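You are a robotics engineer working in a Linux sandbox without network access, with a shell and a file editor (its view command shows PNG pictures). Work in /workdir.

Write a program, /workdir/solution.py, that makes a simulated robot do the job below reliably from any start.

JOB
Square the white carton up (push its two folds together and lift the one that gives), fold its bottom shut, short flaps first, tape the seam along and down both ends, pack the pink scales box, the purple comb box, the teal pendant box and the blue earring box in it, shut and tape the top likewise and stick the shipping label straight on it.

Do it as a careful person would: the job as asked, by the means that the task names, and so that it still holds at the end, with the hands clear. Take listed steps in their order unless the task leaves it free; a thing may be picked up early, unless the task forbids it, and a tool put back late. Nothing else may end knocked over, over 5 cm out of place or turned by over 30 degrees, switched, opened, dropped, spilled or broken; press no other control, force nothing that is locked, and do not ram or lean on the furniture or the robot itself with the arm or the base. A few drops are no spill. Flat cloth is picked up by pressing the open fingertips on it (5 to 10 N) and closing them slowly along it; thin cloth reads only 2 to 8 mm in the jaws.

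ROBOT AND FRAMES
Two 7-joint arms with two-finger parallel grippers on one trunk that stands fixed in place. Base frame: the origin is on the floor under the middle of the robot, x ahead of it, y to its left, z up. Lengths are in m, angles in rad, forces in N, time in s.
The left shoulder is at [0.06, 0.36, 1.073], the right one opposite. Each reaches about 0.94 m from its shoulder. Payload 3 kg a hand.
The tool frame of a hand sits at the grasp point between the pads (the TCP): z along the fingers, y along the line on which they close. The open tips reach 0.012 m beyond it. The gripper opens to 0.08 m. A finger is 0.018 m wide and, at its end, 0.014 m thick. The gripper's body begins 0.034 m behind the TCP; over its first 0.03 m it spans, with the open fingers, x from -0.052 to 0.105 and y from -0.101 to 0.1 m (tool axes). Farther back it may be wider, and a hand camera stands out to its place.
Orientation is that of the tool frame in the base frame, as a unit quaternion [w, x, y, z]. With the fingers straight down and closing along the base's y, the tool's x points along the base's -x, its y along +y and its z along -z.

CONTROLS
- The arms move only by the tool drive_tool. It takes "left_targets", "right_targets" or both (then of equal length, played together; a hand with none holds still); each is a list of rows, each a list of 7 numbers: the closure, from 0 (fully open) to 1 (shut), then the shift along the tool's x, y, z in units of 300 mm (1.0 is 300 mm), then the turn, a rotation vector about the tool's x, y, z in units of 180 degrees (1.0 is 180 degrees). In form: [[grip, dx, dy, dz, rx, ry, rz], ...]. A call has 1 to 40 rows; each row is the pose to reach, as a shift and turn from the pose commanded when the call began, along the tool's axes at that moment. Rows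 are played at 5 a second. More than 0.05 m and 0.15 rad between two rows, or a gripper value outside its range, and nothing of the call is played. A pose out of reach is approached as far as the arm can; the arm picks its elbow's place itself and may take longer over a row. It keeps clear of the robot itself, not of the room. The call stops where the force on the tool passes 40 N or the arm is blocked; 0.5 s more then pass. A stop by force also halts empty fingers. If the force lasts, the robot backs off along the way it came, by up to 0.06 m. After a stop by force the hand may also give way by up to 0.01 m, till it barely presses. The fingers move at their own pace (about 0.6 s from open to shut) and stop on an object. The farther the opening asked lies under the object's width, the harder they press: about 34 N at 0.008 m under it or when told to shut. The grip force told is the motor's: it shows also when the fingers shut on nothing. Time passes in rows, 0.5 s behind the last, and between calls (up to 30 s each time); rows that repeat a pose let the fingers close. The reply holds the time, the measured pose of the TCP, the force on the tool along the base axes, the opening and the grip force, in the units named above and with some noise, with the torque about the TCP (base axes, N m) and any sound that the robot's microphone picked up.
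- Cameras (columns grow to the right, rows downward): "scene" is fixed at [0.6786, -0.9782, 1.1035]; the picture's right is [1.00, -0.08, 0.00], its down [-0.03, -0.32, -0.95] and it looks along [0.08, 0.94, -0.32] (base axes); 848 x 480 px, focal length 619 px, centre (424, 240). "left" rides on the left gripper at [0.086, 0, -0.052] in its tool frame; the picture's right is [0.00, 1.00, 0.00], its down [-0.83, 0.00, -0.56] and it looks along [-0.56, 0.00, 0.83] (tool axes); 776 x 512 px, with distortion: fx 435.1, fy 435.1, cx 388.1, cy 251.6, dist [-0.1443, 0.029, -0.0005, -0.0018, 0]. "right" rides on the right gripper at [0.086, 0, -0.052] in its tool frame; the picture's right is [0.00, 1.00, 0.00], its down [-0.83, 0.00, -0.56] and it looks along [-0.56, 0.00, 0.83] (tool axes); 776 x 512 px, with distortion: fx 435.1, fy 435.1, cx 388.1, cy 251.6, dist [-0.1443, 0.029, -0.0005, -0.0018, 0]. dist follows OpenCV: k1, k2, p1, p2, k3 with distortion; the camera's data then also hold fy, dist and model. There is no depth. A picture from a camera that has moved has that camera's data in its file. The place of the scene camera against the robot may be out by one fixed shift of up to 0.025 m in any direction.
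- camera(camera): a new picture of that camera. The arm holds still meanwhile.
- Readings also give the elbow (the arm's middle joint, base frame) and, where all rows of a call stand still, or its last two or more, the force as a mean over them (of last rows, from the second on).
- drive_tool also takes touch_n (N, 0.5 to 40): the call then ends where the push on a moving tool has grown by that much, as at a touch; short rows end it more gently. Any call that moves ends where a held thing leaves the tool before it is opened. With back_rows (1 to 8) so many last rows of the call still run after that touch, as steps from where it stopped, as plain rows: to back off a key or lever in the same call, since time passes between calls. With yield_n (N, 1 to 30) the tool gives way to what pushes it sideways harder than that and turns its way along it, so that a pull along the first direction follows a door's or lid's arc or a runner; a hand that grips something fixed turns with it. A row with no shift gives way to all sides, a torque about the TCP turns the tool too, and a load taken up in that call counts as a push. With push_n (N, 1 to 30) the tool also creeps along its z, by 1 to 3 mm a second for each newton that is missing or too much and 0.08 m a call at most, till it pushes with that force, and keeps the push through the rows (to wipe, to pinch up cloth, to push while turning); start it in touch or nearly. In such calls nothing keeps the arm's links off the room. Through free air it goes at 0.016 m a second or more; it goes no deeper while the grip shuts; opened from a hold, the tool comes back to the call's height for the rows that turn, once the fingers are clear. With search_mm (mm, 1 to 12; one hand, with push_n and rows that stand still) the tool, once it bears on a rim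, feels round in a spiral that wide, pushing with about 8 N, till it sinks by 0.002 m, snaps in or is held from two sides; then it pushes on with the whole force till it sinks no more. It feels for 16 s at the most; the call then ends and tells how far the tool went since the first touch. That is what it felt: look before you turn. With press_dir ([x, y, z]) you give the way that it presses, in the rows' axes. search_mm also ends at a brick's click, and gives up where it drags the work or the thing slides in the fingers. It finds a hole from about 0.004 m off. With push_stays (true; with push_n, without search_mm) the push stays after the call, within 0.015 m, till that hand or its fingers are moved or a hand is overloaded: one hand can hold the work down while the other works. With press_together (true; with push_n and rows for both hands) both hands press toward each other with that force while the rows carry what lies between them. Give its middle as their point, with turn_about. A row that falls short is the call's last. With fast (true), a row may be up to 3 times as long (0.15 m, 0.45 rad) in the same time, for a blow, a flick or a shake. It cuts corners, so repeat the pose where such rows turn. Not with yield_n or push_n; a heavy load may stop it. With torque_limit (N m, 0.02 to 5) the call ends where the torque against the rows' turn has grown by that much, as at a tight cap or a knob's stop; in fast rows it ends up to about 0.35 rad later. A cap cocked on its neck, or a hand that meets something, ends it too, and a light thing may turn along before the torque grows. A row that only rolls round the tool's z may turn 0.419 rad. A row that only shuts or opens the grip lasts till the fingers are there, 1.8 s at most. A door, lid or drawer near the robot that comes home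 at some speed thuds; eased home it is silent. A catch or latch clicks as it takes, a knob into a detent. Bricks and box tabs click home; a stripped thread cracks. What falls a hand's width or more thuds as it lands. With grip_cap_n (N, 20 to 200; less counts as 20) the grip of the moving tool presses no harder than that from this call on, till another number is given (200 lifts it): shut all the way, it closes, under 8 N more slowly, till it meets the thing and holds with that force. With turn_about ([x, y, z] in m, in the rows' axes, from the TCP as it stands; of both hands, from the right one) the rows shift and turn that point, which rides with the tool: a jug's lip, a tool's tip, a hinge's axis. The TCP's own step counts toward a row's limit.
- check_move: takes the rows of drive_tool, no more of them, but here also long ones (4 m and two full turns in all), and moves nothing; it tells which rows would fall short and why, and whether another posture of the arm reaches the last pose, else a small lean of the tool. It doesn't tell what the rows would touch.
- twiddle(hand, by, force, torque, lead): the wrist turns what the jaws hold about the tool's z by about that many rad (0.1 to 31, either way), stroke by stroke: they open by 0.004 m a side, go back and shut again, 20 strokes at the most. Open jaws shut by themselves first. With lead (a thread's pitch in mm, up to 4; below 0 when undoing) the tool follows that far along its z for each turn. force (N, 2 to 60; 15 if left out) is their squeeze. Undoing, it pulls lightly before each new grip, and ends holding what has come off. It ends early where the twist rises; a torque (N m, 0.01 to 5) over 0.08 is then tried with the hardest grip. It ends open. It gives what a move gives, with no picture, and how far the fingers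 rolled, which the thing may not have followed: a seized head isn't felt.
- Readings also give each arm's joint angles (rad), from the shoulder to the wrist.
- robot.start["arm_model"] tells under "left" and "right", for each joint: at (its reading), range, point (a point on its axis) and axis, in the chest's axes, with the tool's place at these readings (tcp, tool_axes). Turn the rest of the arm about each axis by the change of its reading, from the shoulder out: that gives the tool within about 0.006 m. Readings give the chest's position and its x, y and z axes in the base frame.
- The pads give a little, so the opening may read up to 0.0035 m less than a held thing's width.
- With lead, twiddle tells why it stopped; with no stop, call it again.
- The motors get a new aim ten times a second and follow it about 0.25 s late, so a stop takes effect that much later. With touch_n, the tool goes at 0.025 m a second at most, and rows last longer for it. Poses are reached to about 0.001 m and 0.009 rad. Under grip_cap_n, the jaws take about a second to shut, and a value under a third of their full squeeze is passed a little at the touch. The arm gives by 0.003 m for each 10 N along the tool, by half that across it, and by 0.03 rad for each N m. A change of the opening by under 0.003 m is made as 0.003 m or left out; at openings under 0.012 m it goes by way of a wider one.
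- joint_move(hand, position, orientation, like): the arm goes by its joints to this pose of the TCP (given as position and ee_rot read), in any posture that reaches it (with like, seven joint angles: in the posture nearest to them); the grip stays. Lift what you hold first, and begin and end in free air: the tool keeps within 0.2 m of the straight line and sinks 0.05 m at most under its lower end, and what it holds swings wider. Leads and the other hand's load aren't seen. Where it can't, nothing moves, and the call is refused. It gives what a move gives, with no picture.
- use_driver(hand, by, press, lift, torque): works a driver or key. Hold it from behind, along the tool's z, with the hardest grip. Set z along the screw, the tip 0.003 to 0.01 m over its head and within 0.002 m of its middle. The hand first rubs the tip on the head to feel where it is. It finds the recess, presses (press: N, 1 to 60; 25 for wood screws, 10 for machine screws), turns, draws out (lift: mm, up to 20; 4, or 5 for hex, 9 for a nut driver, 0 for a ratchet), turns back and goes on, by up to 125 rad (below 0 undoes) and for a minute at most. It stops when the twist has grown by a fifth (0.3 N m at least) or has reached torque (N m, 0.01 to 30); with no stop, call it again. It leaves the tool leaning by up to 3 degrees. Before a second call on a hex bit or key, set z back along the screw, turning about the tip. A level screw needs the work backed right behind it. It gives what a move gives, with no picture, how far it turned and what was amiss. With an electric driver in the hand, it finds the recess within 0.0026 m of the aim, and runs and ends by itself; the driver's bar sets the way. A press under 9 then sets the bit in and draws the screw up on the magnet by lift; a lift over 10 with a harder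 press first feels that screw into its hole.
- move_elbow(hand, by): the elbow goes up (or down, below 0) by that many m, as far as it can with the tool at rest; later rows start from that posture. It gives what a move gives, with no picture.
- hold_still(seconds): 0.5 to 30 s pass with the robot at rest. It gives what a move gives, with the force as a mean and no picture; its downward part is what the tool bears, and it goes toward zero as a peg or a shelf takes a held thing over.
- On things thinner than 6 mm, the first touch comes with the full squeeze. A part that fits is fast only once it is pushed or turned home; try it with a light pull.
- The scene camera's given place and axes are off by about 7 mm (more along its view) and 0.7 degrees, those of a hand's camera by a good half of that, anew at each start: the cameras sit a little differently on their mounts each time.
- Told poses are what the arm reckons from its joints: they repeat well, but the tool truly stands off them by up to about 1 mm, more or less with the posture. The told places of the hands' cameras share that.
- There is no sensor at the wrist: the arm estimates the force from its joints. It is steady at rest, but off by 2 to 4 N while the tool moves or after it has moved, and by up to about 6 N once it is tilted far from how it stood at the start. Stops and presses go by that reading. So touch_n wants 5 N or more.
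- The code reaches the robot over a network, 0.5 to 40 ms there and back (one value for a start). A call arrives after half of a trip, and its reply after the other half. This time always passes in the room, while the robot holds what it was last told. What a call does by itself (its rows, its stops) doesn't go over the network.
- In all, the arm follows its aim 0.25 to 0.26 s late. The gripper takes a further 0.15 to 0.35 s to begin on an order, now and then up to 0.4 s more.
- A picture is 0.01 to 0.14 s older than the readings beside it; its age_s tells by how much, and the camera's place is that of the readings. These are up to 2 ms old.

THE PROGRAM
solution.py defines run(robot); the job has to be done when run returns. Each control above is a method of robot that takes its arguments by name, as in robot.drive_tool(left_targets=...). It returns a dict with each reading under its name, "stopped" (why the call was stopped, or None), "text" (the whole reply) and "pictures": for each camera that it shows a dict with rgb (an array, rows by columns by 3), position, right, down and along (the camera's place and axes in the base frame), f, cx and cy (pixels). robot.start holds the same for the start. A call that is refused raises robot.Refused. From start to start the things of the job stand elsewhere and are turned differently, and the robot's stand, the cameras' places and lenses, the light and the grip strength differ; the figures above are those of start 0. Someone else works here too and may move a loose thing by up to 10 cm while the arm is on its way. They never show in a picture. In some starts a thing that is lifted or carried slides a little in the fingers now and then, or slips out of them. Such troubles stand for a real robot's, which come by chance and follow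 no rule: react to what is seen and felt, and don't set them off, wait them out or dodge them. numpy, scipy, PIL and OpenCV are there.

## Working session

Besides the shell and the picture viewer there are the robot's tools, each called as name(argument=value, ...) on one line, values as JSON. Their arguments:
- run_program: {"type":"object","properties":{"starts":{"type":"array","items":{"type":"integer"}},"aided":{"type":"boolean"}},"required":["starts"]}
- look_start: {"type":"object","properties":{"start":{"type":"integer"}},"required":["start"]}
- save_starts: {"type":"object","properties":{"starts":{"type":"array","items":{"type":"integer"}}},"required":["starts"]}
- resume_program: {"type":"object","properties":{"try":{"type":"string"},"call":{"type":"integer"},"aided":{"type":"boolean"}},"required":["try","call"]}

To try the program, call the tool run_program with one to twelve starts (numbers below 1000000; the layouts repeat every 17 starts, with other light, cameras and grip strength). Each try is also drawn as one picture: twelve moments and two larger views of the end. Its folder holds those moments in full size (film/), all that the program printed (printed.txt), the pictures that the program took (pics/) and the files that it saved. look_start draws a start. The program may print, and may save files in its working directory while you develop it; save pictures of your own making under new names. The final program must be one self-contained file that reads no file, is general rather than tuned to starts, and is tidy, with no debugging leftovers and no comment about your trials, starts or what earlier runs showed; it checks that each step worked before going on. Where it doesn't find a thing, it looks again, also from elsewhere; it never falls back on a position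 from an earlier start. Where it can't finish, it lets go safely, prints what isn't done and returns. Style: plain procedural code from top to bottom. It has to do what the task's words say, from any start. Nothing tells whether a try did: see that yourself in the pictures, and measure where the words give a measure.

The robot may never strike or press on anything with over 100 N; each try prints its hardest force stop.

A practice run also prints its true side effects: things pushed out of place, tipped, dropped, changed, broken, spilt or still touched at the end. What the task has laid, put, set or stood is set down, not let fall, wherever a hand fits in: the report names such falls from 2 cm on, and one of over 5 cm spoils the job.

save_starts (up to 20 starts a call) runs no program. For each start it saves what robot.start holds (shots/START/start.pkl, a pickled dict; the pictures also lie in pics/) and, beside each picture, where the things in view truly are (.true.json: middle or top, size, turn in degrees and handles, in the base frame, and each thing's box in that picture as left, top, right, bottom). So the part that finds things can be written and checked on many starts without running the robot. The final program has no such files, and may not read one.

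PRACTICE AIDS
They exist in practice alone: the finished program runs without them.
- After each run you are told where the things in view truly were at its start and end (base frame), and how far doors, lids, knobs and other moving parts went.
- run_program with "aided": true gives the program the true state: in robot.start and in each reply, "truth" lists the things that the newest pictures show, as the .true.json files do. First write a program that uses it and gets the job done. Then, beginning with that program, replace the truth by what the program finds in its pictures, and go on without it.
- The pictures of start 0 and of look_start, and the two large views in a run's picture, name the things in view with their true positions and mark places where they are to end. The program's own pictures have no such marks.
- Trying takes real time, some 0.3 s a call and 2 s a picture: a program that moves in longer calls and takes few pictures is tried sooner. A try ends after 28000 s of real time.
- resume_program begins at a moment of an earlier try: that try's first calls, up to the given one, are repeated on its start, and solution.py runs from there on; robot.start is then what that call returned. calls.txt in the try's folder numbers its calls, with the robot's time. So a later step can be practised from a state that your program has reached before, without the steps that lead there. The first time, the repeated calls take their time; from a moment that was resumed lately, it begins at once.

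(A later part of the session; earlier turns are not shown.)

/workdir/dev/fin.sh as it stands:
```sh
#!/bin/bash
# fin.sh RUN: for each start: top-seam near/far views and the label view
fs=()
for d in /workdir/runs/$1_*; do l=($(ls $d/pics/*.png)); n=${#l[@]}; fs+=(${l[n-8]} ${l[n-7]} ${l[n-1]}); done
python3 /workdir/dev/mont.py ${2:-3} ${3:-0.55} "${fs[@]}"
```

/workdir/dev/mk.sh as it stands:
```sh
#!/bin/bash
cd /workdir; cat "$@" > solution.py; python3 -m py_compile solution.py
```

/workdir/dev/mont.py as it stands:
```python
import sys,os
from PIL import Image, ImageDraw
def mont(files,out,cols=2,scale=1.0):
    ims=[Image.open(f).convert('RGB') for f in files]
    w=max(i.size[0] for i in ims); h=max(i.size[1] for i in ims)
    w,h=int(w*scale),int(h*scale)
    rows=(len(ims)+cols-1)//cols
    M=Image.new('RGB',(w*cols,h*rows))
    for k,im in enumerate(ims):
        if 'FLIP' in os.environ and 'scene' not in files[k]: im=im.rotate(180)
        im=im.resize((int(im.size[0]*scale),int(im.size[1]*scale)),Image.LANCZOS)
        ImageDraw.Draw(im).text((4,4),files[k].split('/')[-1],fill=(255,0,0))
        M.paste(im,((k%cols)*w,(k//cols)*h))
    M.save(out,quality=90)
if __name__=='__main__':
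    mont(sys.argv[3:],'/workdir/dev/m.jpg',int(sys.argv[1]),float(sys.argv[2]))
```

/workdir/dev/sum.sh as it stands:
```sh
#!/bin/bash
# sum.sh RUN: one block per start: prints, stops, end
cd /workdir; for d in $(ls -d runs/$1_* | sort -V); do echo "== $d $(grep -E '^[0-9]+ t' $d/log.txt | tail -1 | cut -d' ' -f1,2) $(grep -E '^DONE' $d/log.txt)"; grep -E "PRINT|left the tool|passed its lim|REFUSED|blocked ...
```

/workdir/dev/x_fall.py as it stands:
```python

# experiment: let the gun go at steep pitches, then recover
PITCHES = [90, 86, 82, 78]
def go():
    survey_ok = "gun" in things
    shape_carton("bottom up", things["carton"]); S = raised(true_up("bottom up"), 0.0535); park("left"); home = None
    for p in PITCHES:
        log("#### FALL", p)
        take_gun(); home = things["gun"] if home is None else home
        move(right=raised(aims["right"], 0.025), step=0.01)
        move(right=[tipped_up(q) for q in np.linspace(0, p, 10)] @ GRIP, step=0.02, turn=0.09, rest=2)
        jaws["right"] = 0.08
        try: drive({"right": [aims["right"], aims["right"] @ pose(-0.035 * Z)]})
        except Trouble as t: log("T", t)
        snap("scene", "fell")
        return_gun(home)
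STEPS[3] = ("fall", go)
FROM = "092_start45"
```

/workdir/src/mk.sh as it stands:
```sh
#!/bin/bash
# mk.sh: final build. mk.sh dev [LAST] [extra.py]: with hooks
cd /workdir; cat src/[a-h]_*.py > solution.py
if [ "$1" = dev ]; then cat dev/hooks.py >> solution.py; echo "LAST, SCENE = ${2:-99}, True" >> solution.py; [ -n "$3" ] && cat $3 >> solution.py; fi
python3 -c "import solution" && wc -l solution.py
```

```bash
cd /workdir && src/mk.sh dev 4 dev/x_fall.py && cat src/a_geo.py src/b_move.py src/h_run.py
```

```text
1514 solution.py
"""Squares a flat carton up, shuts and tapes its bottom, packs four boxes, shuts and tapes its top and labels it.

Lengths are in m and forces in N; angles are in degrees unless said otherwise. Poses are 4 x 4 matrices.
"""
import cv2
import numpy as np
from scipy.ndimage import map_coordinates
from scipy.optimize import minimize
from scipy.spatial.transform import Rotation

X, Y, Z = np.eye(3)
inv = np.linalg.inv
norm = np.linalg.norm


class Trouble(Exception):
    """A step did not go as it should."""


class Slipped(Trouble):
    """What a hand held has left its fingers."""


# ---------------------------------------------------------------- geometry

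def unit(v):
    return np.asarray(v, float) / norm(v)


def rot(axis, degrees):
    return Rotation.from_rotvec(unit(axis) * np.radians(degrees)).as_matrix()


def pose(p, R=np.eye(3)):
    T = np.eye(4)
    T[:3, :3], T[:3, 3] = R, p
    return T


def placed(x, y, z, yaw=0.0):
    return pose([x, y, z], rot(Z, yaw))


def raised(T, height):
    return pose(height * Z) @ T


def at_height(T, height):
    return raised(T, height - T[2, 3])


def yaw_of(T):
    return np.degrees(np.arctan2(T[1, 0], T[0, 0]))


def apply(T, points):
    return np.asarray(points, float) @ T[:3, :3].T + T[:3, 3]


def between(A, B, share):
    turn = Rotation.from_matrix(A[:3, :3].T @ B[:3, :3]).as_rotvec()
    return pose(A[:3, 3] + share * (B[:3, 3] - A[:3, 3]), A[:3, :3] @ Rotation.from_rotvec(share * turn).as_matrix())


def close(A, B, distance, angle):
    turn = Rotation.from_matrix(A[:3, :3].T @ B[:3, :3]).magnitude()
    return norm(A[:3, 3] - B[:3, 3]) < distance and np.degrees(turn) < angle


def axes(yaw=0.0, lean=0.0):
    """Tool axes: fingers down and camera toward the robot, turned by yaw, the fingers leant to the camera's side."""
    return rot(Z, yaw) @ rot(Y, 180 + lean)


def tips(point, R, spot=(0, 0, 0.012)):
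    """The tool pose with axes R that puts a spot of the fingers (in tool axes) on a point."""
    return pose(np.asarray(point) - R @ spot, R)


def to_numbers(T):
    """A tool pose as place, tilt from straight down and yaw (rad). Straight lines in these never wind the wrist up."""
    tilt = np.cross(-Z, T[:3, 2])
    tilt *= np.arccos(np.clip(-T[2, 2], -1, 1)) / max(norm(tilt), 1e-9)
    yaw = np.radians(yaw_of(Rotation.from_rotvec(-tilt).as_matrix() @ T[:3, :3] @ axes()))
    return np.r_[T[:3, 3], tilt[:2], (yaw + 3.6) % (2 * np.pi) - 3.6]


def to_pose(numbers):
    return pose(numbers[:3], Rotation.from_rotvec([*numbers[3:5], 0]).as_matrix() @ axes(np.degrees(numbers[5])))


# ---------------------------------------------------------------- moving

HANDS = ("left", "right")
SIDE = {"left": 1, "right": -1}
ELBOW_IN = [0.95, 0.75, -1.05, 1.9, 1.4, 1.6, 1.2]  # the left arm's joint angles (rad) with the elbow turned inward
latest = {}  # the robot, and the newest of its readings
aims = {}  # the pose last asked of each hand
jaws = {}  # the opening last asked of each hand
sounds = []  # what the microphone has picked up


def ask(control, **arguments):
    try:
        latest.update(getattr(latest["robot"], control)(**arguments))
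    except latest["robot"].Refused as refusal:
        raise Trouble(f"the robot refused a move: {refusal}") from None
    for line in latest["text"].splitlines():
        if line.startswith("heard"):
            sounds.extend(line.replace(",", " ").split()[1:])


def tool(hand):
    w, x, y, z = latest[hand + "_ee_rot"]
    return pose(latest[hand + "_position"], Rotation.from_quat([x, y, z, w]).as_matrix())


def force(hand):
    return np.array(latest[hand + "_contact_force"])


def width(hand):
    return latest[hand + "_grip_width"]


def row(hand, T):
    change = inv(aims[hand]) @ T
    turn = Rotation.from_matrix(change[:3, :3]).as_rotvec()
    return np.r_[1 - jaws[hand] / 0.08, change[:3, 3] / 0.3, turn / np.pi].tolist()


def drive(paths, **options):
    """Plays one list of poses for each hand. Returns True if it ended at a touch that was asked for."""
    for first in range(0, max(map(len, paths.values())), 40):
        part = {hand: path[first:first + 40] for hand, path in paths.items()}
        ask("drive_tool", **{hand + "_targets": [row(hand, T) for T in path] for hand, path in part.items()}, **options)
        stop, short = latest["stopped"], "out of reach" in latest["text"]
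        for hand, path in part.items():
            aims[hand] = tool(hand) if stop or short else path[-1]
        if stop and "as much as was asked" in latest["text"]:
            return True
        if stop and "left the tool" in stop:
            raise Slipped("a held thing slipped out of the fingers")
        if stop or (short and not all(close(aims[hand], path[-1], 0.015, 4) for hand, path in part.items())):
            raise Trouble(f"the arm stopped: {stop or 'a pose is out of reach'}")
    return False


def move(left=None, right=None, step=0.04, turn=0.13, rest=0, **options):
    """Takes the hands through a pose or a list of poses, by at most step (m) and turn (rad) a row."""
    goals = {hand: [to_numbers(T) for T in [aims[hand], *np.reshape(goal, (-1, 4, 4))]]
             for hand, goal in zip(HANDS, (left, right)) if goal is not None}
    paths = {hand: [] for hand in goals}
    for k in range(1, max(map(len, goals.values()))):
        legs = {hand: (way[min(k, len(way)) - 1], way[min(k, len(way) - 1)]) for hand, way in goals.items()}
        rows = max(max(norm((b - a)[:3]) / step, (norm((b - a)[3:5]) + abs(b - a)[5]) / turn) for a, b in legs.values())
        for hand, (a, b) in legs.items():
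            paths[hand] += [to_pose(q) for q in np.linspace(a, b, int(rows + 1.999) + (rows < 0.001))[1:]]
    return drive({hand: path + path[-1:] * rest for hand, path in paths.items()}, **options)


def move_both(pairs, **options):
    return move([pair[0] for pair in pairs], [pair[1] for pair in pairs], **options)


def grip(left=None, right=None, **options):
    openings = {hand: opening for hand, opening in zip(HANDS, (left, right)) if opening is not None}
    jaws.update(openings)
    drive({hand: [aims[hand]] for hand in openings}, **options)


def settle(hand):
    """In free air, takes out what the arm's aim has drifted by at stops."""
    goal = aims[hand]
    if not close(goal, tool(hand), 0.0012, 0.6):
        aims[hand] = tool(hand)
        move(**{hand: goal}, rest=1)


def tuck_elbow(goal):
    """Takes the left hand high above a goal in a posture that keeps the elbow inward, off the room's wall."""
    if latest["left_elbow"][1] < 0.3 and close(aims["left"], goal, 0.25, 45):
        return
    move(left=at_height(aims["left"], max(1.08, aims["left"][2, 3])))
    T = at_height(goal, 1.08)
    x, y, z, w = Rotation.from_matrix(T[:3, :3]).as_quat()
    for _ in range(4):
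        try:
            ask("joint_move", hand="left", position=T[:3, 3].tolist(), orientation=[w, x, y, z], like=ELBOW_IN)
            aims["left"] = tool("left")
            return
        except Trouble:  # there is no way from here, so part of it is gone by the tool
            move(left=between(aims["left"], T, 0.3))


def travel(height, **goals):
    """Takes hands up to a height, across and down to their goals in free air."""
    move(**{hand: [at_height(T, max(height, T[2, 3])) for T in (aims[hand], goal)] + [goal]
            for hand, goal in goals.items()}, rest=1)
    for hand in goals:
        settle(hand)


def park(*hands):
    """Lifts hands clear of everything and takes them to their own side."""
    for hand in hands:
        travel(1.08, **{hand: pose([0.58, 0.35 * SIDE[hand] - 0.13, 1.08], axes())})


def reachable(hand, T):
    shoulder = latest["chest position"] + np.array([0.06, 0.36 * SIDE[hand], 0])
    return norm(apply(T, [0, 0, -0.21]) - shoulder) < 0.795


# ---------------------------------------------------------------- the job

STEPS = [("find the things", survey),
         ("square the carton up", square_up),
         ("fold the bottom shut", lambda: fold_flaps("standing")),
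         ("tape the bottom", lambda: tape_seam("bottom up")),
         ("turn the carton over", turn_over),
         ("pack the boxes", pack_boxes),
         ("fold the top shut", lambda: fold_flaps("open")),
         ("tape the top", lambda: tape_seam("shut")),
         ("stick the label on", stick_label)]


def let_go():
    """Sets down what a hand still holds, and lifts both hands clear."""
    for hand in HANDS:
        try:
            if jaws[hand] == 0 and width(hand) > 0.01:
                move(**{hand: at_height(aims[hand], TABLE + 0.02)}, step=0.005, touch_n=6)
                grip(**{hand: width(hand) + 0.015})
            move(**{hand: aims[hand] @ pose(-0.04 * Z)}, step=0.01)
            park(hand)
        except Trouble as trouble:
            print(f"The {hand} hand is not clear, because {trouble}.")


def run(robot):
    latest.update(robot.start, robot=robot)
    for hand in HANDS:
        aims[hand], jaws[hand] = tool(hand), 0.08
    for number, (_, step) in enumerate(STEPS):
        try:
            step()
        except Trouble as trouble:
            let_go()
            print(f"Stopped because {trouble}. Not done: {', '.join(name for name, _ in STEPS[number:])}.")
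            return
    print("The carton is packed, taped and labelled.")
```

resume_program(try="092_start45", call=95, aided=true)

```text
start 45: the program ran to its end; ended at 829 s after 219 calls; force stops 0; side effects: none; picture: runs/099_start45/film.png
truly, at the start (base frame, m): white carton middle [0.712, -0.223, 0.742], turned -78.0 degrees; pink scales box middle [0.608, 0.025, 0.756], turned 180.0 degrees; white carton inside top [0.668, -0.232, 0.828], turned -78.0 degrees; purple comb box middle [0.762, 0.02, 0.752], turned 103.0 degrees; teal pendant box middle [0.609, 0.192, 0.754], turned 171.0 degrees; blue earring box middle [0.723, 0.165, 0.755], turned 167.0 degrees; shipping label middle [0.875, 0.052, 0.815], turned -106.0 degrees; white carton back bottom flap middle [0.654, -0.408, 0.752], turned to 0.0 degrees (shut 90.0, open 0.0); white carton front bottom flap middle [0.62, -0.242, 0.742], turned to 0.0 degrees (shut 90.0, open 0.0); white carton right bottom flap middle [0.665, -0.442, 0.745], turned to -0.0 degrees (shut 90.0, open 0.0); white carton left bottom flap middle [0.616, -0.206, 0.749], turned to 0.0 degrees (shut 90.0, open 0.0); white carton back wall middle [0.746, -0.389, 0.752], turned to 178.0 degrees (shut 90.0, open 0.0); white carton left wall middle [0.705, -0.188, 0.749], turned to 2.0 degrees (shut 90.0, open 0.0); white carton back top flap middle [0.838, -0.37, 0.752], turned to 0.0 degrees (shut 90.0, open 0.0); white carton front top flap middle [0.804, -0.204, 0.742], turned to 0.0 degrees (shut 90.0, open 0.0); white carton left top flap middle [0.793, -0.17, 0.749], turned to 0.0 degrees (shut 90.0, open 0.0)
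truly, at the end (base frame, m): white carton middle [0.643, -0.052, 0.876], turned -180.0 degrees; pink scales box middle [0.608, 0.025, 0.756], turned 180.0 degrees; purple comb box middle [0.821, 0.219, 0.752], turned 74.0 degrees; teal pendant box middle [0.609, 0.192, 0.754], turned 171.0 degrees; blue earring box middle [0.723, 0.165, 0.755], turned 167.0 degrees; shipping label middle [0.875, 0.052, 0.815], turned -106.0 degrees; teal tape gun middle [0.762, -0.499, 0.769], turned -79.0 degrees; white carton back top flap middle [0.647, -0.225, 0.783], turned to 0.4 degrees (shut 90.0, open 0.0); white carton back wall middle [0.647, -0.226, 0.876], turned to 88.7 degrees (shut 90.0, open 0.0); white carton back bottom flap middle [0.647, -0.195, 0.957], turned to 45.8 degrees (shut 90.0, open 0.0); white carton front bottom flap middle [0.643, -0.083, 0.958], turned to 44.9 degrees (shut 90.0, open 0.0); carton leaflet middle [1.065, -0.269, 0.873], turned -90.0 degrees; white carton right bottom flap middle [0.566, -0.138, 0.925], turned to 88.2 degrees (shut 90.0, open 0.0); white carton right top flap middle [0.523, -0.139, 0.787], turned to 0.0 degrees (shut 90.0, open 0.0); white carton right wall middle [0.523, -0.139, 0.876], turned to 91.3 degrees (shut 90.0, open 0.0); white carton front top flap middle [0.643, -0.053, 0.783], turned to 0.8 degrees (shut 90.0, open 0.0)
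truly, parts that move: white carton back bottom flap turns from 90 (shut) to 0 (open) degrees: 0 at the start, 0 to 45.9 on the way, 45.8 at the end; white carton front bottom flap turns from 90 (shut) to 0 (open) degrees: 0 at the start, 0 to 45.3 on the way, 44.9 at the end; white carton right bottom flap turns from 90 (shut) to 0 (open) degrees: -0 at the start, -0 to 88.7 on the way, 88.2 at the end; white carton left bottom flap turns from 90 (shut) to 0 (open) degrees: 0 at the start, 0 to 95.9 on the way, 95.8 at the end; white carton back wall turns from 90 (shut) to 0 (open) degrees: 178 at the start, 88.1 to 178 on the way, 88.7 at the end; white carton left wall turns from 90 (shut) to 0 (open) degrees: 2 at the start, 2 to 91.9 on the way, 91.3 at the end; white carton back top flap turns from 90 (shut) to 0 (open) degrees: 0 at the start, 0 to 0.5 on the way, 0.4 at the end; white carton front top flap turns from 90 (shut) to 0 (open) degrees: 0 at the start, 0 to 0.8 on the way, 0.8 at the end
TROUBLE fall a held thing slipped out of the fingers
```

```bash
cd /workdir && cat dev/gl.sh; dev/gl.sh runs/099_start45; tail -60 runs/099_start45/log.txt | cut -c1-200
```

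```text
#!/bin/bash
# gl.sh DIR: log of the gun recovery
grep "FALL\|FOUND\|PRINT\|TROUBLE\|lay_gun_flat:\|slide_gun_out:\|take_gun:\|put_gun_back:\|stops so far" /workdir/runs/$1/log.txt | sed -E 's/ t[0-9]+ / /; s/ e-?[0-9]+,[0-9]+//; s/ T-?[0-9.]+//; s/, /,/g' | cut -c1-130
     = gun[.752 -.465 .769] y-96.0 t0
281 t759 find_fallen_gun/travel:198 r[520, -550, 1080] F[1, 0, -1] T0.10 w50.3 e-15,121
     = C[.643 -.052 .876] y-180.0 t90 Bb=46 fb=45 lb=96
     = C[.643 -.052 .876] y-180.0 t90 Bb=46 fb=45
   pic v050_right_find_fallen_gun
283 t762 find_fallen_gun/travel:198 r[549, -280, 1080] F[0, 0, -1] T-0.07 w50.3 e-6,116
     = C[.643 -.052 .876] y-180.0 t90 Bb=46 fb=45 lw=91
     = C[.643 -.052 .876] y-180.0 t90 Bb=46 fb=45 lb=96 lw=91 rb=88
   pic v051_right_find_fallen_gun
285 t764 find_fallen_gun/travel:198 r[719, -300, 1080] F[0, 0, 1] T0.06 w50.3 e-14,118
     = C[.643 -.052 .876] y-180.0 t90 Bb=46 fb=45 lb=96 lw=91
   pic v052_right_find_fallen_gun
FOUND [ 0.752 -0.468  0.769] yaw -96 pitch -0 up 1 ([0.752, -0.465, 0.769], -96.0)
287 t784 take_gun/grip:169 r[719, -300, 1080] F[0, 0, 1] T0.04 w50.3 e-14,118
288 t787 locate/travel:198 r[732, -468, 980] F[1, -2, 0] T0.10 w50.3 e-20,114
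     = C[.643 -.052 .876] y-180.0 t90 Bb=46 fb=45 lw=91
   pic v053_right_locate
   see gun True 0.89 [ 0.7513 -0.468 ] -95.8 err [-1 -3  0] 0 0.7s
290 t791 hover/travel:198 r[735, -459, 888] F[2, 0, -1] T0.08 w50.3 e-18,110
   pic v054_right_hover
   see gun True 0.80 [ 0.7508 -0.4662] -95.0 err [-1 -1  0] 1 0.7s
292 t794 hover/travel:198 r[738, -422, 824] F[1, -1, 0] T-0.04 w50.3 e-17,109
   pic v055_right_hover
   see gun True 0.92 [ 0.7513 -0.4644] -95.4 err [-1  1  0] 1 0.7s
294 t798 return_gun/take_gun:1024 r[738, -422, 769] F[0, -1, -2] T-0.04 w50.3 e-18,108
295 t799 take_gun/grip:169 r[738, -422, 768] F[0, -1, -1] T0.11 w22.0 e-18,108
     = gun[.752 -.465 .769] y-95.0 t0
   pic v056_right_see_grasp
297 t804 return_gun/put_gun_back:1035 r[679, -624, 794] F[1, 0, -5] T0.38 w22.0 e-26,112
     = C[.643 -.052 .876] y-180.0 t90 Bb=46 fb=45; gun[.723 -.616 .795] y-11.0 t0
298 t808 return_gun/put_gun_back:1036 r[678, -624, 768] F[0, 0, -3] T0.34 w22.0 e-27,111 TOUCH
     = gun[.723 -.615 .769] y-11.0 t0
299 t809 put_gun_back/grip:169 r[679, -624, 768] F[0, 0, 0] T0.06 w50.0 e-27,111
300 t811 return_gun/put_gun_back:1039 r[680, -624, 969] F[1, 1, -1] T0.05 w50.0 e-26,120
#### FALL 78
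301 t811 take_gun/grip:169 r[680, -625, 969] F[0, 0, -1] T-0.02 w50.0 e-26,120
302 t813 locate/travel:198 r[704, -617, 980] F[1, 0, 1] T0.11 w50.0 e-29,119
   pic v057_right_locate
   see gun True 0.76 [ 0.724 -0.617] -10.1 err [ 1 -2  0] 1 0.8s
304 t816 hover/travel:198 r[715, -632, 889] F[1, 1, -1] T0.13 w50.0 e-28,116
   pic v058_right_hover
   see gun True 0.83 [ 0.7231 -0.6168] -10.3 err [ 0 -2  0] 1 0.7s
306 t818 hover/travel:198 r[679, -626, 824] F[1, 0, 0] T0.15 w50.0 e-26,114
   pic v059_right_hover
   see gun True 0.93 [ 0.7209 -0.6164] -10.8 err [-2 -1  0] 0 0.7s
308 t822 go/take_gun:1024 r[679, -626, 769] F[1, 1, -1] T0.12 w50.0 e-27,111
309 t824 take_gun/grip:169 r[679, -625, 769] F[1, 2, -1] T0.10 w22.0 e-27,111
     = gun[.723 -.616 .769] y-10.0 t0
310 t825 go:1506 r[680, -626, 794] F[0, -1, -5] T0.27 w22.0 e-27,112
     = gun[.723 -.616 .793] y-10.0 t0
311 t829 go:1507 r[738, -458, 826] F[2, -1, 0] T0.00 w0.0 e-21,113 stopped in row 19 (right hand): the held thing left the tool; the commanded pose is now the measured one
     = C[.643 -.052 .876] y-180.0 t90 Bb=46 fb=45 lw=91; gun[.762 -.499 .769] y-79.0 t0
TROUBLE a held thing slipped out of the fingers [('go', 1507), ('move', 159), ('drive', 143)]
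[[1.257, -0.063, -0.981, 2.089, -0.052, 1.087, 0.302], [-2.421, -1.325, 1.878, 1.546, 1.339, 1.319, 0.66]] [[0.133, 0.357, 1.3909], [0.3471, -0.213, 1.1259]]
PRINT TROUBLE fall a held thing slipped out of the fingers
     = C[.643 -.052 .876] y-180.0 t90 Bb=46 fb=45 lw=91 rb=88
   pic v060_scene_trouble
     = C[.643 -.052 .876] y-180.0 t90 Bb=46 fb=45 rb=88
   pic v061_left_trouble
   pic v062_right_troublegrep: /workdir/runs/runs/099_start45/log.txt: No such file or directory
```

```bash
cd /workdir && dev/gl.sh 099_start45
```

```text
#### FALL 90
124 go/take_gun:1024 r[679,-624,768] F[2,0,-1] w49.8
FOUND [ 0.667 -0.461  0.79 ] yaw -169 pitch -20 up 0 ([0.669,-0.46,0.789],-169.0)
147 free_gun/lay_gun_flat:1219 r[662,-528,829] F[2,-1,0] w0.0
148 free_gun/lay_gun_flat:1220 r[645,-438,862] F[1,-1,0] w0.0
FOUND [ 0.654 -0.337  0.769] yaw 174 pitch -0 up 1 ([0.656,-0.336,0.769],174.0)
157 free_gun/slide_gun_out:1232 r[620,-343,807] F[2,0,0] w50.3 TOUCH
158 free_gun/slide_gun_out:1234 r[760,-500,807] F[-3,-1,9] w50.3
159 free_gun/slide_gun_out:1234 r[761,-500,806] F[1,-1,9] w50.2
FOUND [ 0.779 -0.533  0.769] yaw 99 pitch -0 up 1 ([0.778,-0.535,0.769],98.0)
175 return_gun/take_gun:1024 r[804,-572,768] F[0,-1,0] w50.2
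178 return_gun/put_gun_back:1035 r[680,-624,794] F[1,-1,-4] w22.0
179 return_gun/put_gun_back:1036 r[680,-624,769] F[1,-2,-2] w22.0 TOUCH
181 return_gun/put_gun_back:1039 r[679,-626,969] F[0,1,-2] w50.0
#### FALL 86
189 go/take_gun:1024 r[681,-626,769] F[0,-2,1] w50.0
FOUND [ 0.704 -0.482  0.79 ] yaw -169 pitch -20 up 0 ([0.708,-0.479,0.789],-170.0)
209 free_gun/lay_gun_flat:1219 r[700,-550,829] F[1,-1,0] w0.0
210 free_gun/lay_gun_flat:1220 r[682,-459,863] F[2,-2,-1] w0.0
FOUND [ 0.69  -0.356  0.769] yaw 172 pitch -0 up 1 ([0.691,-0.355,0.769],172.0)
219 free_gun/slide_gun_out:1232 r[655,-361,807] F[0,-1,0] w50.0 TOUCH
220 free_gun/slide_gun_out:1234 r[761,-500,807] F[0,-3,7] w49.6
221 free_gun/slide_gun_out:1234 r[760,-500,807] F[-1,0,8] w50.0
FOUND [ 0.77  -0.535  0.769] yaw 88 pitch -0 up 1 ([0.768,-0.536,0.769],88.0)
236 return_gun/take_gun:1024 r[786,-579,769] F[1,0,-2] w50.0
239 return_gun/put_gun_back:1035 r[679,-626,795] F[2,0,-5] w22.0
240 return_gun/put_gun_back:1036 r[679,-626,769] F[1,0,-3] w22.0 TOUCH
242 return_gun/put_gun_back:1039 r[679,-624,969] F[0,1,-2] w50.0
#### FALL 82
250 go/take_gun:1024 r[682,-625,768] F[1,1,-1] w50.0
FOUND [ 0.756 -0.474  0.79 ] yaw -164 pitch -20 up 0 ([0.76,-0.473,0.789],-164.0)
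268 free_gun/lay_gun_flat:1219 r[757,-537,828] F[0,1,0] w0.0
269 free_gun/lay_gun_flat:1220 r[732,-449,862] F[2,0,0] w0.0
FOUND [ 0.718 -0.341  0.769] yaw -176 pitch -0 up 1 ([0.72,-0.34,0.769],-176.0)
278 free_gun/slide_gun_out:1232 r[684,-353,806] F[3,0,-1] w50.3 TOUCH
279 free_gun/slide_gun_out:1234 r[761,-500,806] F[1,0,10] w50.5
280 free_gun/slide_gun_out:1234 r[761,-500,806] F[-1,0,8] w50.3
FOUND [ 0.752 -0.468  0.769] yaw -96 pitch -0 up 1 ([0.752,-0.465,0.769],-96.0)
294 return_gun/take_gun:1024 r[738,-422,769] F[0,-1,-2] w50.3
297 return_gun/put_gun_back:1035 r[679,-624,794] F[1,0,-5] w22.0
298 return_gun/put_gun_back:1036 r[678,-624,768] F[0,0,-3] w22.0 TOUCH
300 return_gun/put_gun_back:1039 r[680,-624,969] F[1,1,-1] w50.0
#### FALL 78
308 go/take_gun:1024 r[679,-626,769] F[1,1,-1] w50.0
TROUBLE a held thing slipped out of the fingers [('go',1507),('move',159),('drive',143)]
PRINT TROUBLE fall a held thing slipped out of the fingers
```

```bash
cd /workdir && awk 'length>120' src/*.py; src/mk.sh && cp solution.py dev/fallback_099.py && src/mk.sh dev && dev/fin.sh 094 2>&1 | tail -3
```

```text
1400 solution.py
1496 solution.py
```

run_program(starts=[59,61,37], aided=true)

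```text
start 59: the program ran to its end; ended at 1049 s after 478 calls; force stops 0; side effects: none; picture: runs/100_start59/film.png
truly, at the start (base frame, m): white carton middle [0.718, -0.183, 0.742], turned -95.0 degrees; pink scales box middle [0.653, 0.148, 0.756], turned -100.0 degrees; white carton inside top [0.673, -0.179, 0.828], turned -95.0 degrees; purple comb box middle [0.625, 0.033, 0.752], turned 15.0 degrees; teal pendant box middle [0.729, 0.291, 0.754], turned 44.0 degrees; blue earring box middle [0.768, 0.161, 0.755], turned -94.0 degrees; shipping label middle [0.75, 0.045, 0.815], turned -97.0 degrees; white carton front bottom flap middle [0.624, -0.175, 0.742], turned to 0.0 degrees (shut 90.0, open 0.0); white carton left bottom flap middle [0.631, -0.14, 0.749], turned to 0.0 degrees (shut 90.0, open 0.0); white carton back bottom flap middle [0.61, -0.344, 0.752], turned to 0.0 degrees (shut 90.0, open 0.0); white carton left wall middle [0.721, -0.148, 0.749], turned to 2.0 degrees (shut 90.0, open 0.0); white carton back wall middle [0.703, -0.353, 0.752], turned to 178.0 degrees (shut 90.0, open 0.0); white carton left top flap middle [0.811, -0.156, 0.749], turned to 0.0 degrees (shut 90.0, open 0.0); white carton front top flap middle [0.811, -0.192, 0.742], turned to 0.0 degrees (shut 90.0, open 0.0); white carton back top flap middle [0.796, -0.361, 0.752], turned to 0.0 degrees (shut 90.0, open 0.0); label feeder middle [0.775, 0.041, 0.777], turned -97.0 degrees
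truly, at the end (base frame, m): white carton middle [0.64, -0.049, 0.792], turned 3.0 degrees; shipping label middle [0.642, -0.091, 0.846], turned -87.0 degrees; white carton back top flap middle [0.639, -0.18, 0.844], turned to 89.0 degrees (shut 90.0, open 0.0); teal tape gun middle [0.772, -0.588, 0.769], turned 24.0 degrees; white carton back wall middle [0.641, -0.223, 0.792], turned to 88.0 degrees (shut 90.0, open 0.0); white carton front top flap middle [0.642, -0.092, 0.844], turned to 89.2 degrees (shut 90.0, open 0.0); label feeder middle [0.775, 0.041, 0.777], turned -97.0 degrees; white carton left top flap middle [0.562, -0.141, 0.839], turned to 90.8 degrees (shut 90.0, open 0.0); white carton right top flap middle [0.719, -0.131, 0.837], turned to 92.7 degrees (shut 90.0, open 0.0); white carton left wall middle [0.519, -0.142, 0.792], turned to 92.0 degrees (shut 90.0, open 0.0)
truly, parts that move: white carton front bottom flap turns from 90 (shut) to 0 (open) degrees: 0 at the start, 0 to 90.3 on the way, 90 at the end; white carton left bottom flap turns from 90 (shut) to 0 (open) degrees: 0 at the start, 0 to 157 on the way, 89.8 at the end; white carton back bottom flap turns from 90 (shut) to 0 (open) degrees: 0 at the start, 0 to 90.3 on the way, 90 at the end; white carton left wall turns from 90 (shut) to 0 (open) degrees: 2 at the start, 2 to 135 on the way, 92 at the end; white carton back wall turns from 90 (shut) to 0 (open) degrees: 178 at the start, 45 to 178 on the way, 88 at the end; white carton left top flap turns from 90 (shut) to 0 (open) degrees: 0 at the start, 0 to 156.2 on the way, 90.8 at the end; white carton front top flap turns from 90 (shut) to 0 (open) degrees: 0 at the start, -0.3 to 89.4 on the way, 89.2 at the end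; white carton back top flap turns from 90 (shut) to 0 (open) degrees: 0 at the start, 0 to 89.1 on the way, 89 at the end

start 61: the program ran to its end; ended at 1131 s after 526 calls; force stops 0; side effects: none; picture: runs/100_start61/film.png
truly, at the start (base frame, m): white carton middle [0.725, -0.201, 0.742], turned -94.0 degrees; pink scales box middle [0.605, 0.047, 0.756], turned -87.0 degrees; white carton inside top [0.681, -0.198, 0.828], turned -94.0 degrees; purple comb box middle [0.713, 0.068, 0.752], turned 89.0 degrees; teal pendant box middle [0.66, 0.181, 0.754], turned -173.0 degrees; blue earring box middle [0.76, 0.23, 0.755], turned 73.0 degrees; shipping label middle [0.83, 0.07, 0.815], turned -90.0 degrees; label feeder middle [0.856, 0.07, 0.777], turned -90.0 degrees; white carton back bottom flap middle [0.62, -0.364, 0.752], turned to 0.0 degrees (shut 90.0, open 0.0); white carton front bottom flap middle [0.631, -0.195, 0.742], turned to 0.0 degrees (shut 90.0, open 0.0); white carton left bottom flap middle [0.638, -0.16, 0.749], turned to 0.0 degrees (shut 90.0, open 0.0); white carton right bottom flap middle [0.622, -0.4, 0.745], turned to -0.0 degrees (shut 90.0, open 0.0); white carton back wall middle [0.714, -0.37, 0.752], turned to 178.0 degrees (shut 90.0, open 0.0); white carton left wall middle [0.727, -0.166, 0.749], turned to 2.0 degrees (shut 90.0, open 0.0)
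truly, at the end (base frame, m): white carton middle [0.64, -0.053, 0.794], turned 2.0 degrees; shipping label middle [0.644, -0.093, 0.846], turned -88.0 degrees; teal tape gun middle [0.733, -0.576, 0.769], turned 4.0 degrees; white carton back top flap middle [0.644, -0.183, 0.843], turned to 89.9 degrees (shut 90.0, open 0.0); white carton back wall middle [0.645, -0.226, 0.792], turned to 90.1 degrees (shut 90.0, open 0.0); white carton front top flap middle [0.641, -0.096, 0.844], turned to 90.0 degrees (shut 90.0, open 0.0); white carton left top flap middle [0.564, -0.142, 0.839], turned to 91.6 degrees (shut 90.0, open 0.0); label feeder middle [0.856, 0.07, 0.777], turned -90.0 degrees; white carton right top flap middle [0.721, -0.137, 0.838], turned to 91.7 degrees (shut 90.0, open 0.0); white carton left wall middle [0.521, -0.143, 0.793], turned to 89.9 degrees (shut 90.0, open 0.0)
truly, parts that move: white carton back bottom flap turns from 90 (shut) to 0 (open) degrees: 0 at the start, 0 to 89.6 on the way, 89.6 at the end; white carton front bottom flap turns from 90 (shut) to 0 (open) degrees: 0 at the start, 0 to 89.6 on the way, 89.6 at the end; white carton left bottom flap turns from 90 (shut) to 0 (open) degrees: 0 at the start, 0 to 161.4 on the way, 89.7 at the end; white carton right bottom flap turns from 90 (shut) to 0 (open) degrees: -0 at the start, -0 to 153.7 on the way, 89.7 at the end; white carton back wall turns from 90 (shut) to 0 (open) degrees: 178 at the start, 45 to 178 on the way, 90.1 at the end; white carton left wall turns from 90 (shut) to 0 (open) degrees: 2 at the start, 2 to 135 on the way, 89.9 at the end; white carton right wall turns from 90 (shut) to 0 (open) degrees: 2 at the start, 2 to 135 on the way, 89.9 at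 the end; white carton back top flap turns from 90 (shut) to 0 (open) degrees: 0 at the start, -0.1 to 90 on the way, 89.9 at the end

start 37: the program ran to its end; ended at 1182 s after 564 calls; force stops 0; side effects: none; picture: runs/100_start37/film.png
truly, at the start (base frame, m): white carton middle [0.704, -0.068, 0.742], turned -77.0 degrees; pink scales box middle [0.656, 0.133, 0.756], turned 73.0 degrees; white carton inside top [0.66, -0.078, 0.828], turned -77.0 degrees; purple comb box middle [0.778, 0.173, 0.752], turned -70.0 degrees; teal pendant box middle [0.65, 0.256, 0.754], turned -80.0 degrees; blue earring box middle [0.846, 0.347, 0.755], turned -12.0 degrees; shipping label middle [0.893, 0.134, 0.815], turned -108.0 degrees; white carton back bottom flap middle [0.65, -0.254, 0.752], turned to 0.0 degrees (shut 90.0, open 0.0); white carton front bottom flap middle [0.612, -0.089, 0.742], turned to 0.0 degrees (shut 90.0, open 0.0); white carton right bottom flap middle [0.662, -0.288, 0.745], turned to -0.0 degrees (shut 90.0, open 0.0); white carton left bottom flap middle [0.608, -0.054, 0.749], turned to 0.0 degrees (shut 90.0, open 0.0); white carton left wall middle [0.696, -0.034, 0.749], turned to 2.0 degrees (shut 90.0, open 0.0); white carton back wall middle [0.742, -0.233, 0.752], turned to 178.0 degrees (shut 90.0, open 0.0); white carton right wall middle [0.75, -0.268, 0.745], turned to 2.0 degrees (shut 90.0, open 0.0); white carton left top flap middle [0.783, -0.013, 0.749], turned to 0.0 degrees (shut 90.0, open 0.0); label feeder middle [0.918, 0.125, 0.777], turned -108.0 degrees
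truly, at the end (base frame, m): white carton middle [0.642, -0.053, 0.792], turned 2.0 degrees; shipping label middle [0.644, -0.097, 0.845], turned -89.0 degrees; white carton back top flap middle [0.64, -0.184, 0.843], turned to 90.1 degrees (shut 90.0, open 0.0); white carton back wall middle [0.641, -0.227, 0.792], turned to 88.1 degrees (shut 90.0, open 0.0); white carton front top flap middle [0.644, -0.096, 0.843], turned to 90.3 degrees (shut 90.0, open 0.0); white carton left top flap middle [0.563, -0.143, 0.838], turned to 91.6 degrees (shut 90.0, open 0.0); white carton right top flap middle [0.721, -0.136, 0.836], turned to 94.2 degrees (shut 90.0, open 0.0); white carton left wall middle [0.52, -0.143, 0.792], turned to 91.9 degrees (shut 90.0, open 0.0)
truly, parts that move: white carton back bottom flap turns from 90 (shut) to 0 (open) degrees: 0 at the start, 0 to 90.3 on the way, 90 at the end; white carton front bottom flap turns from 90 (shut) to 0 (open) degrees: 0 at the start, 0 to 90.3 on the way, 90 at the end; white carton right bottom flap turns from 90 (shut) to 0 (open) degrees: -0 at the start, -0 to 156.6 on the way, 89.7 at the end; white carton left bottom flap turns from 90 (shut) to 0 (open) degrees: 0 at the start, 0 to 158.4 on the way, 89.7 at the end; white carton left wall turns from 90 (shut) to 0 (open) degrees: 2 at the start, 2 to 135 on the way, 91.9 at the end; white carton back wall turns from 90 (shut) to 0 (open) degrees: 178 at the start, 45 to 178 on the way, 88.1 at the end; white carton right wall turns from 90 (shut) to 0 (open) degrees: 2 at the start, 2 to 135 on the way, 91.9 at the end; white carton left top flap turns from 90 (shut) to 0 (open) degrees: 0 at the start, 0 to 157.9 on the way, 91.6 at the end
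Laying the gun down, because the gun has slid in the fingers.
```

```bash
cd /workdir; cat dev/fin.sh; dev/sum.sh 100
```

```text
#!/bin/bash
# fin.sh RUN: for each start: top-seam near/far views and the label view
fs=()
for d in /workdir/runs/$1_*; do l=($(ls $d/pics/*.png)); n=${#l[@]}; fs+=(${l[n-8]} ${l[n-7]} ${l[n-1]}); done
python3 /workdir/dev/mont.py ${2:-3} ${3:-0.55} "${fs[@]}"
== runs/100_start37 563 t1182 DONE real 1887
      1 279 t582 stow_box/travel:198 stopped in row 4 (left hand): the held thing left the tool
      1 PRINT Laying the gun down, because the gun has slid in the fingers.
== runs/100_start59 477 t1049 DONE real 1681
== runs/100_start61 525 t1131 DONE real 1797
      1 326 t694 stow_box/travel:198 heard: thud stopped in row 10 (left hand): the held thing left the tool
```

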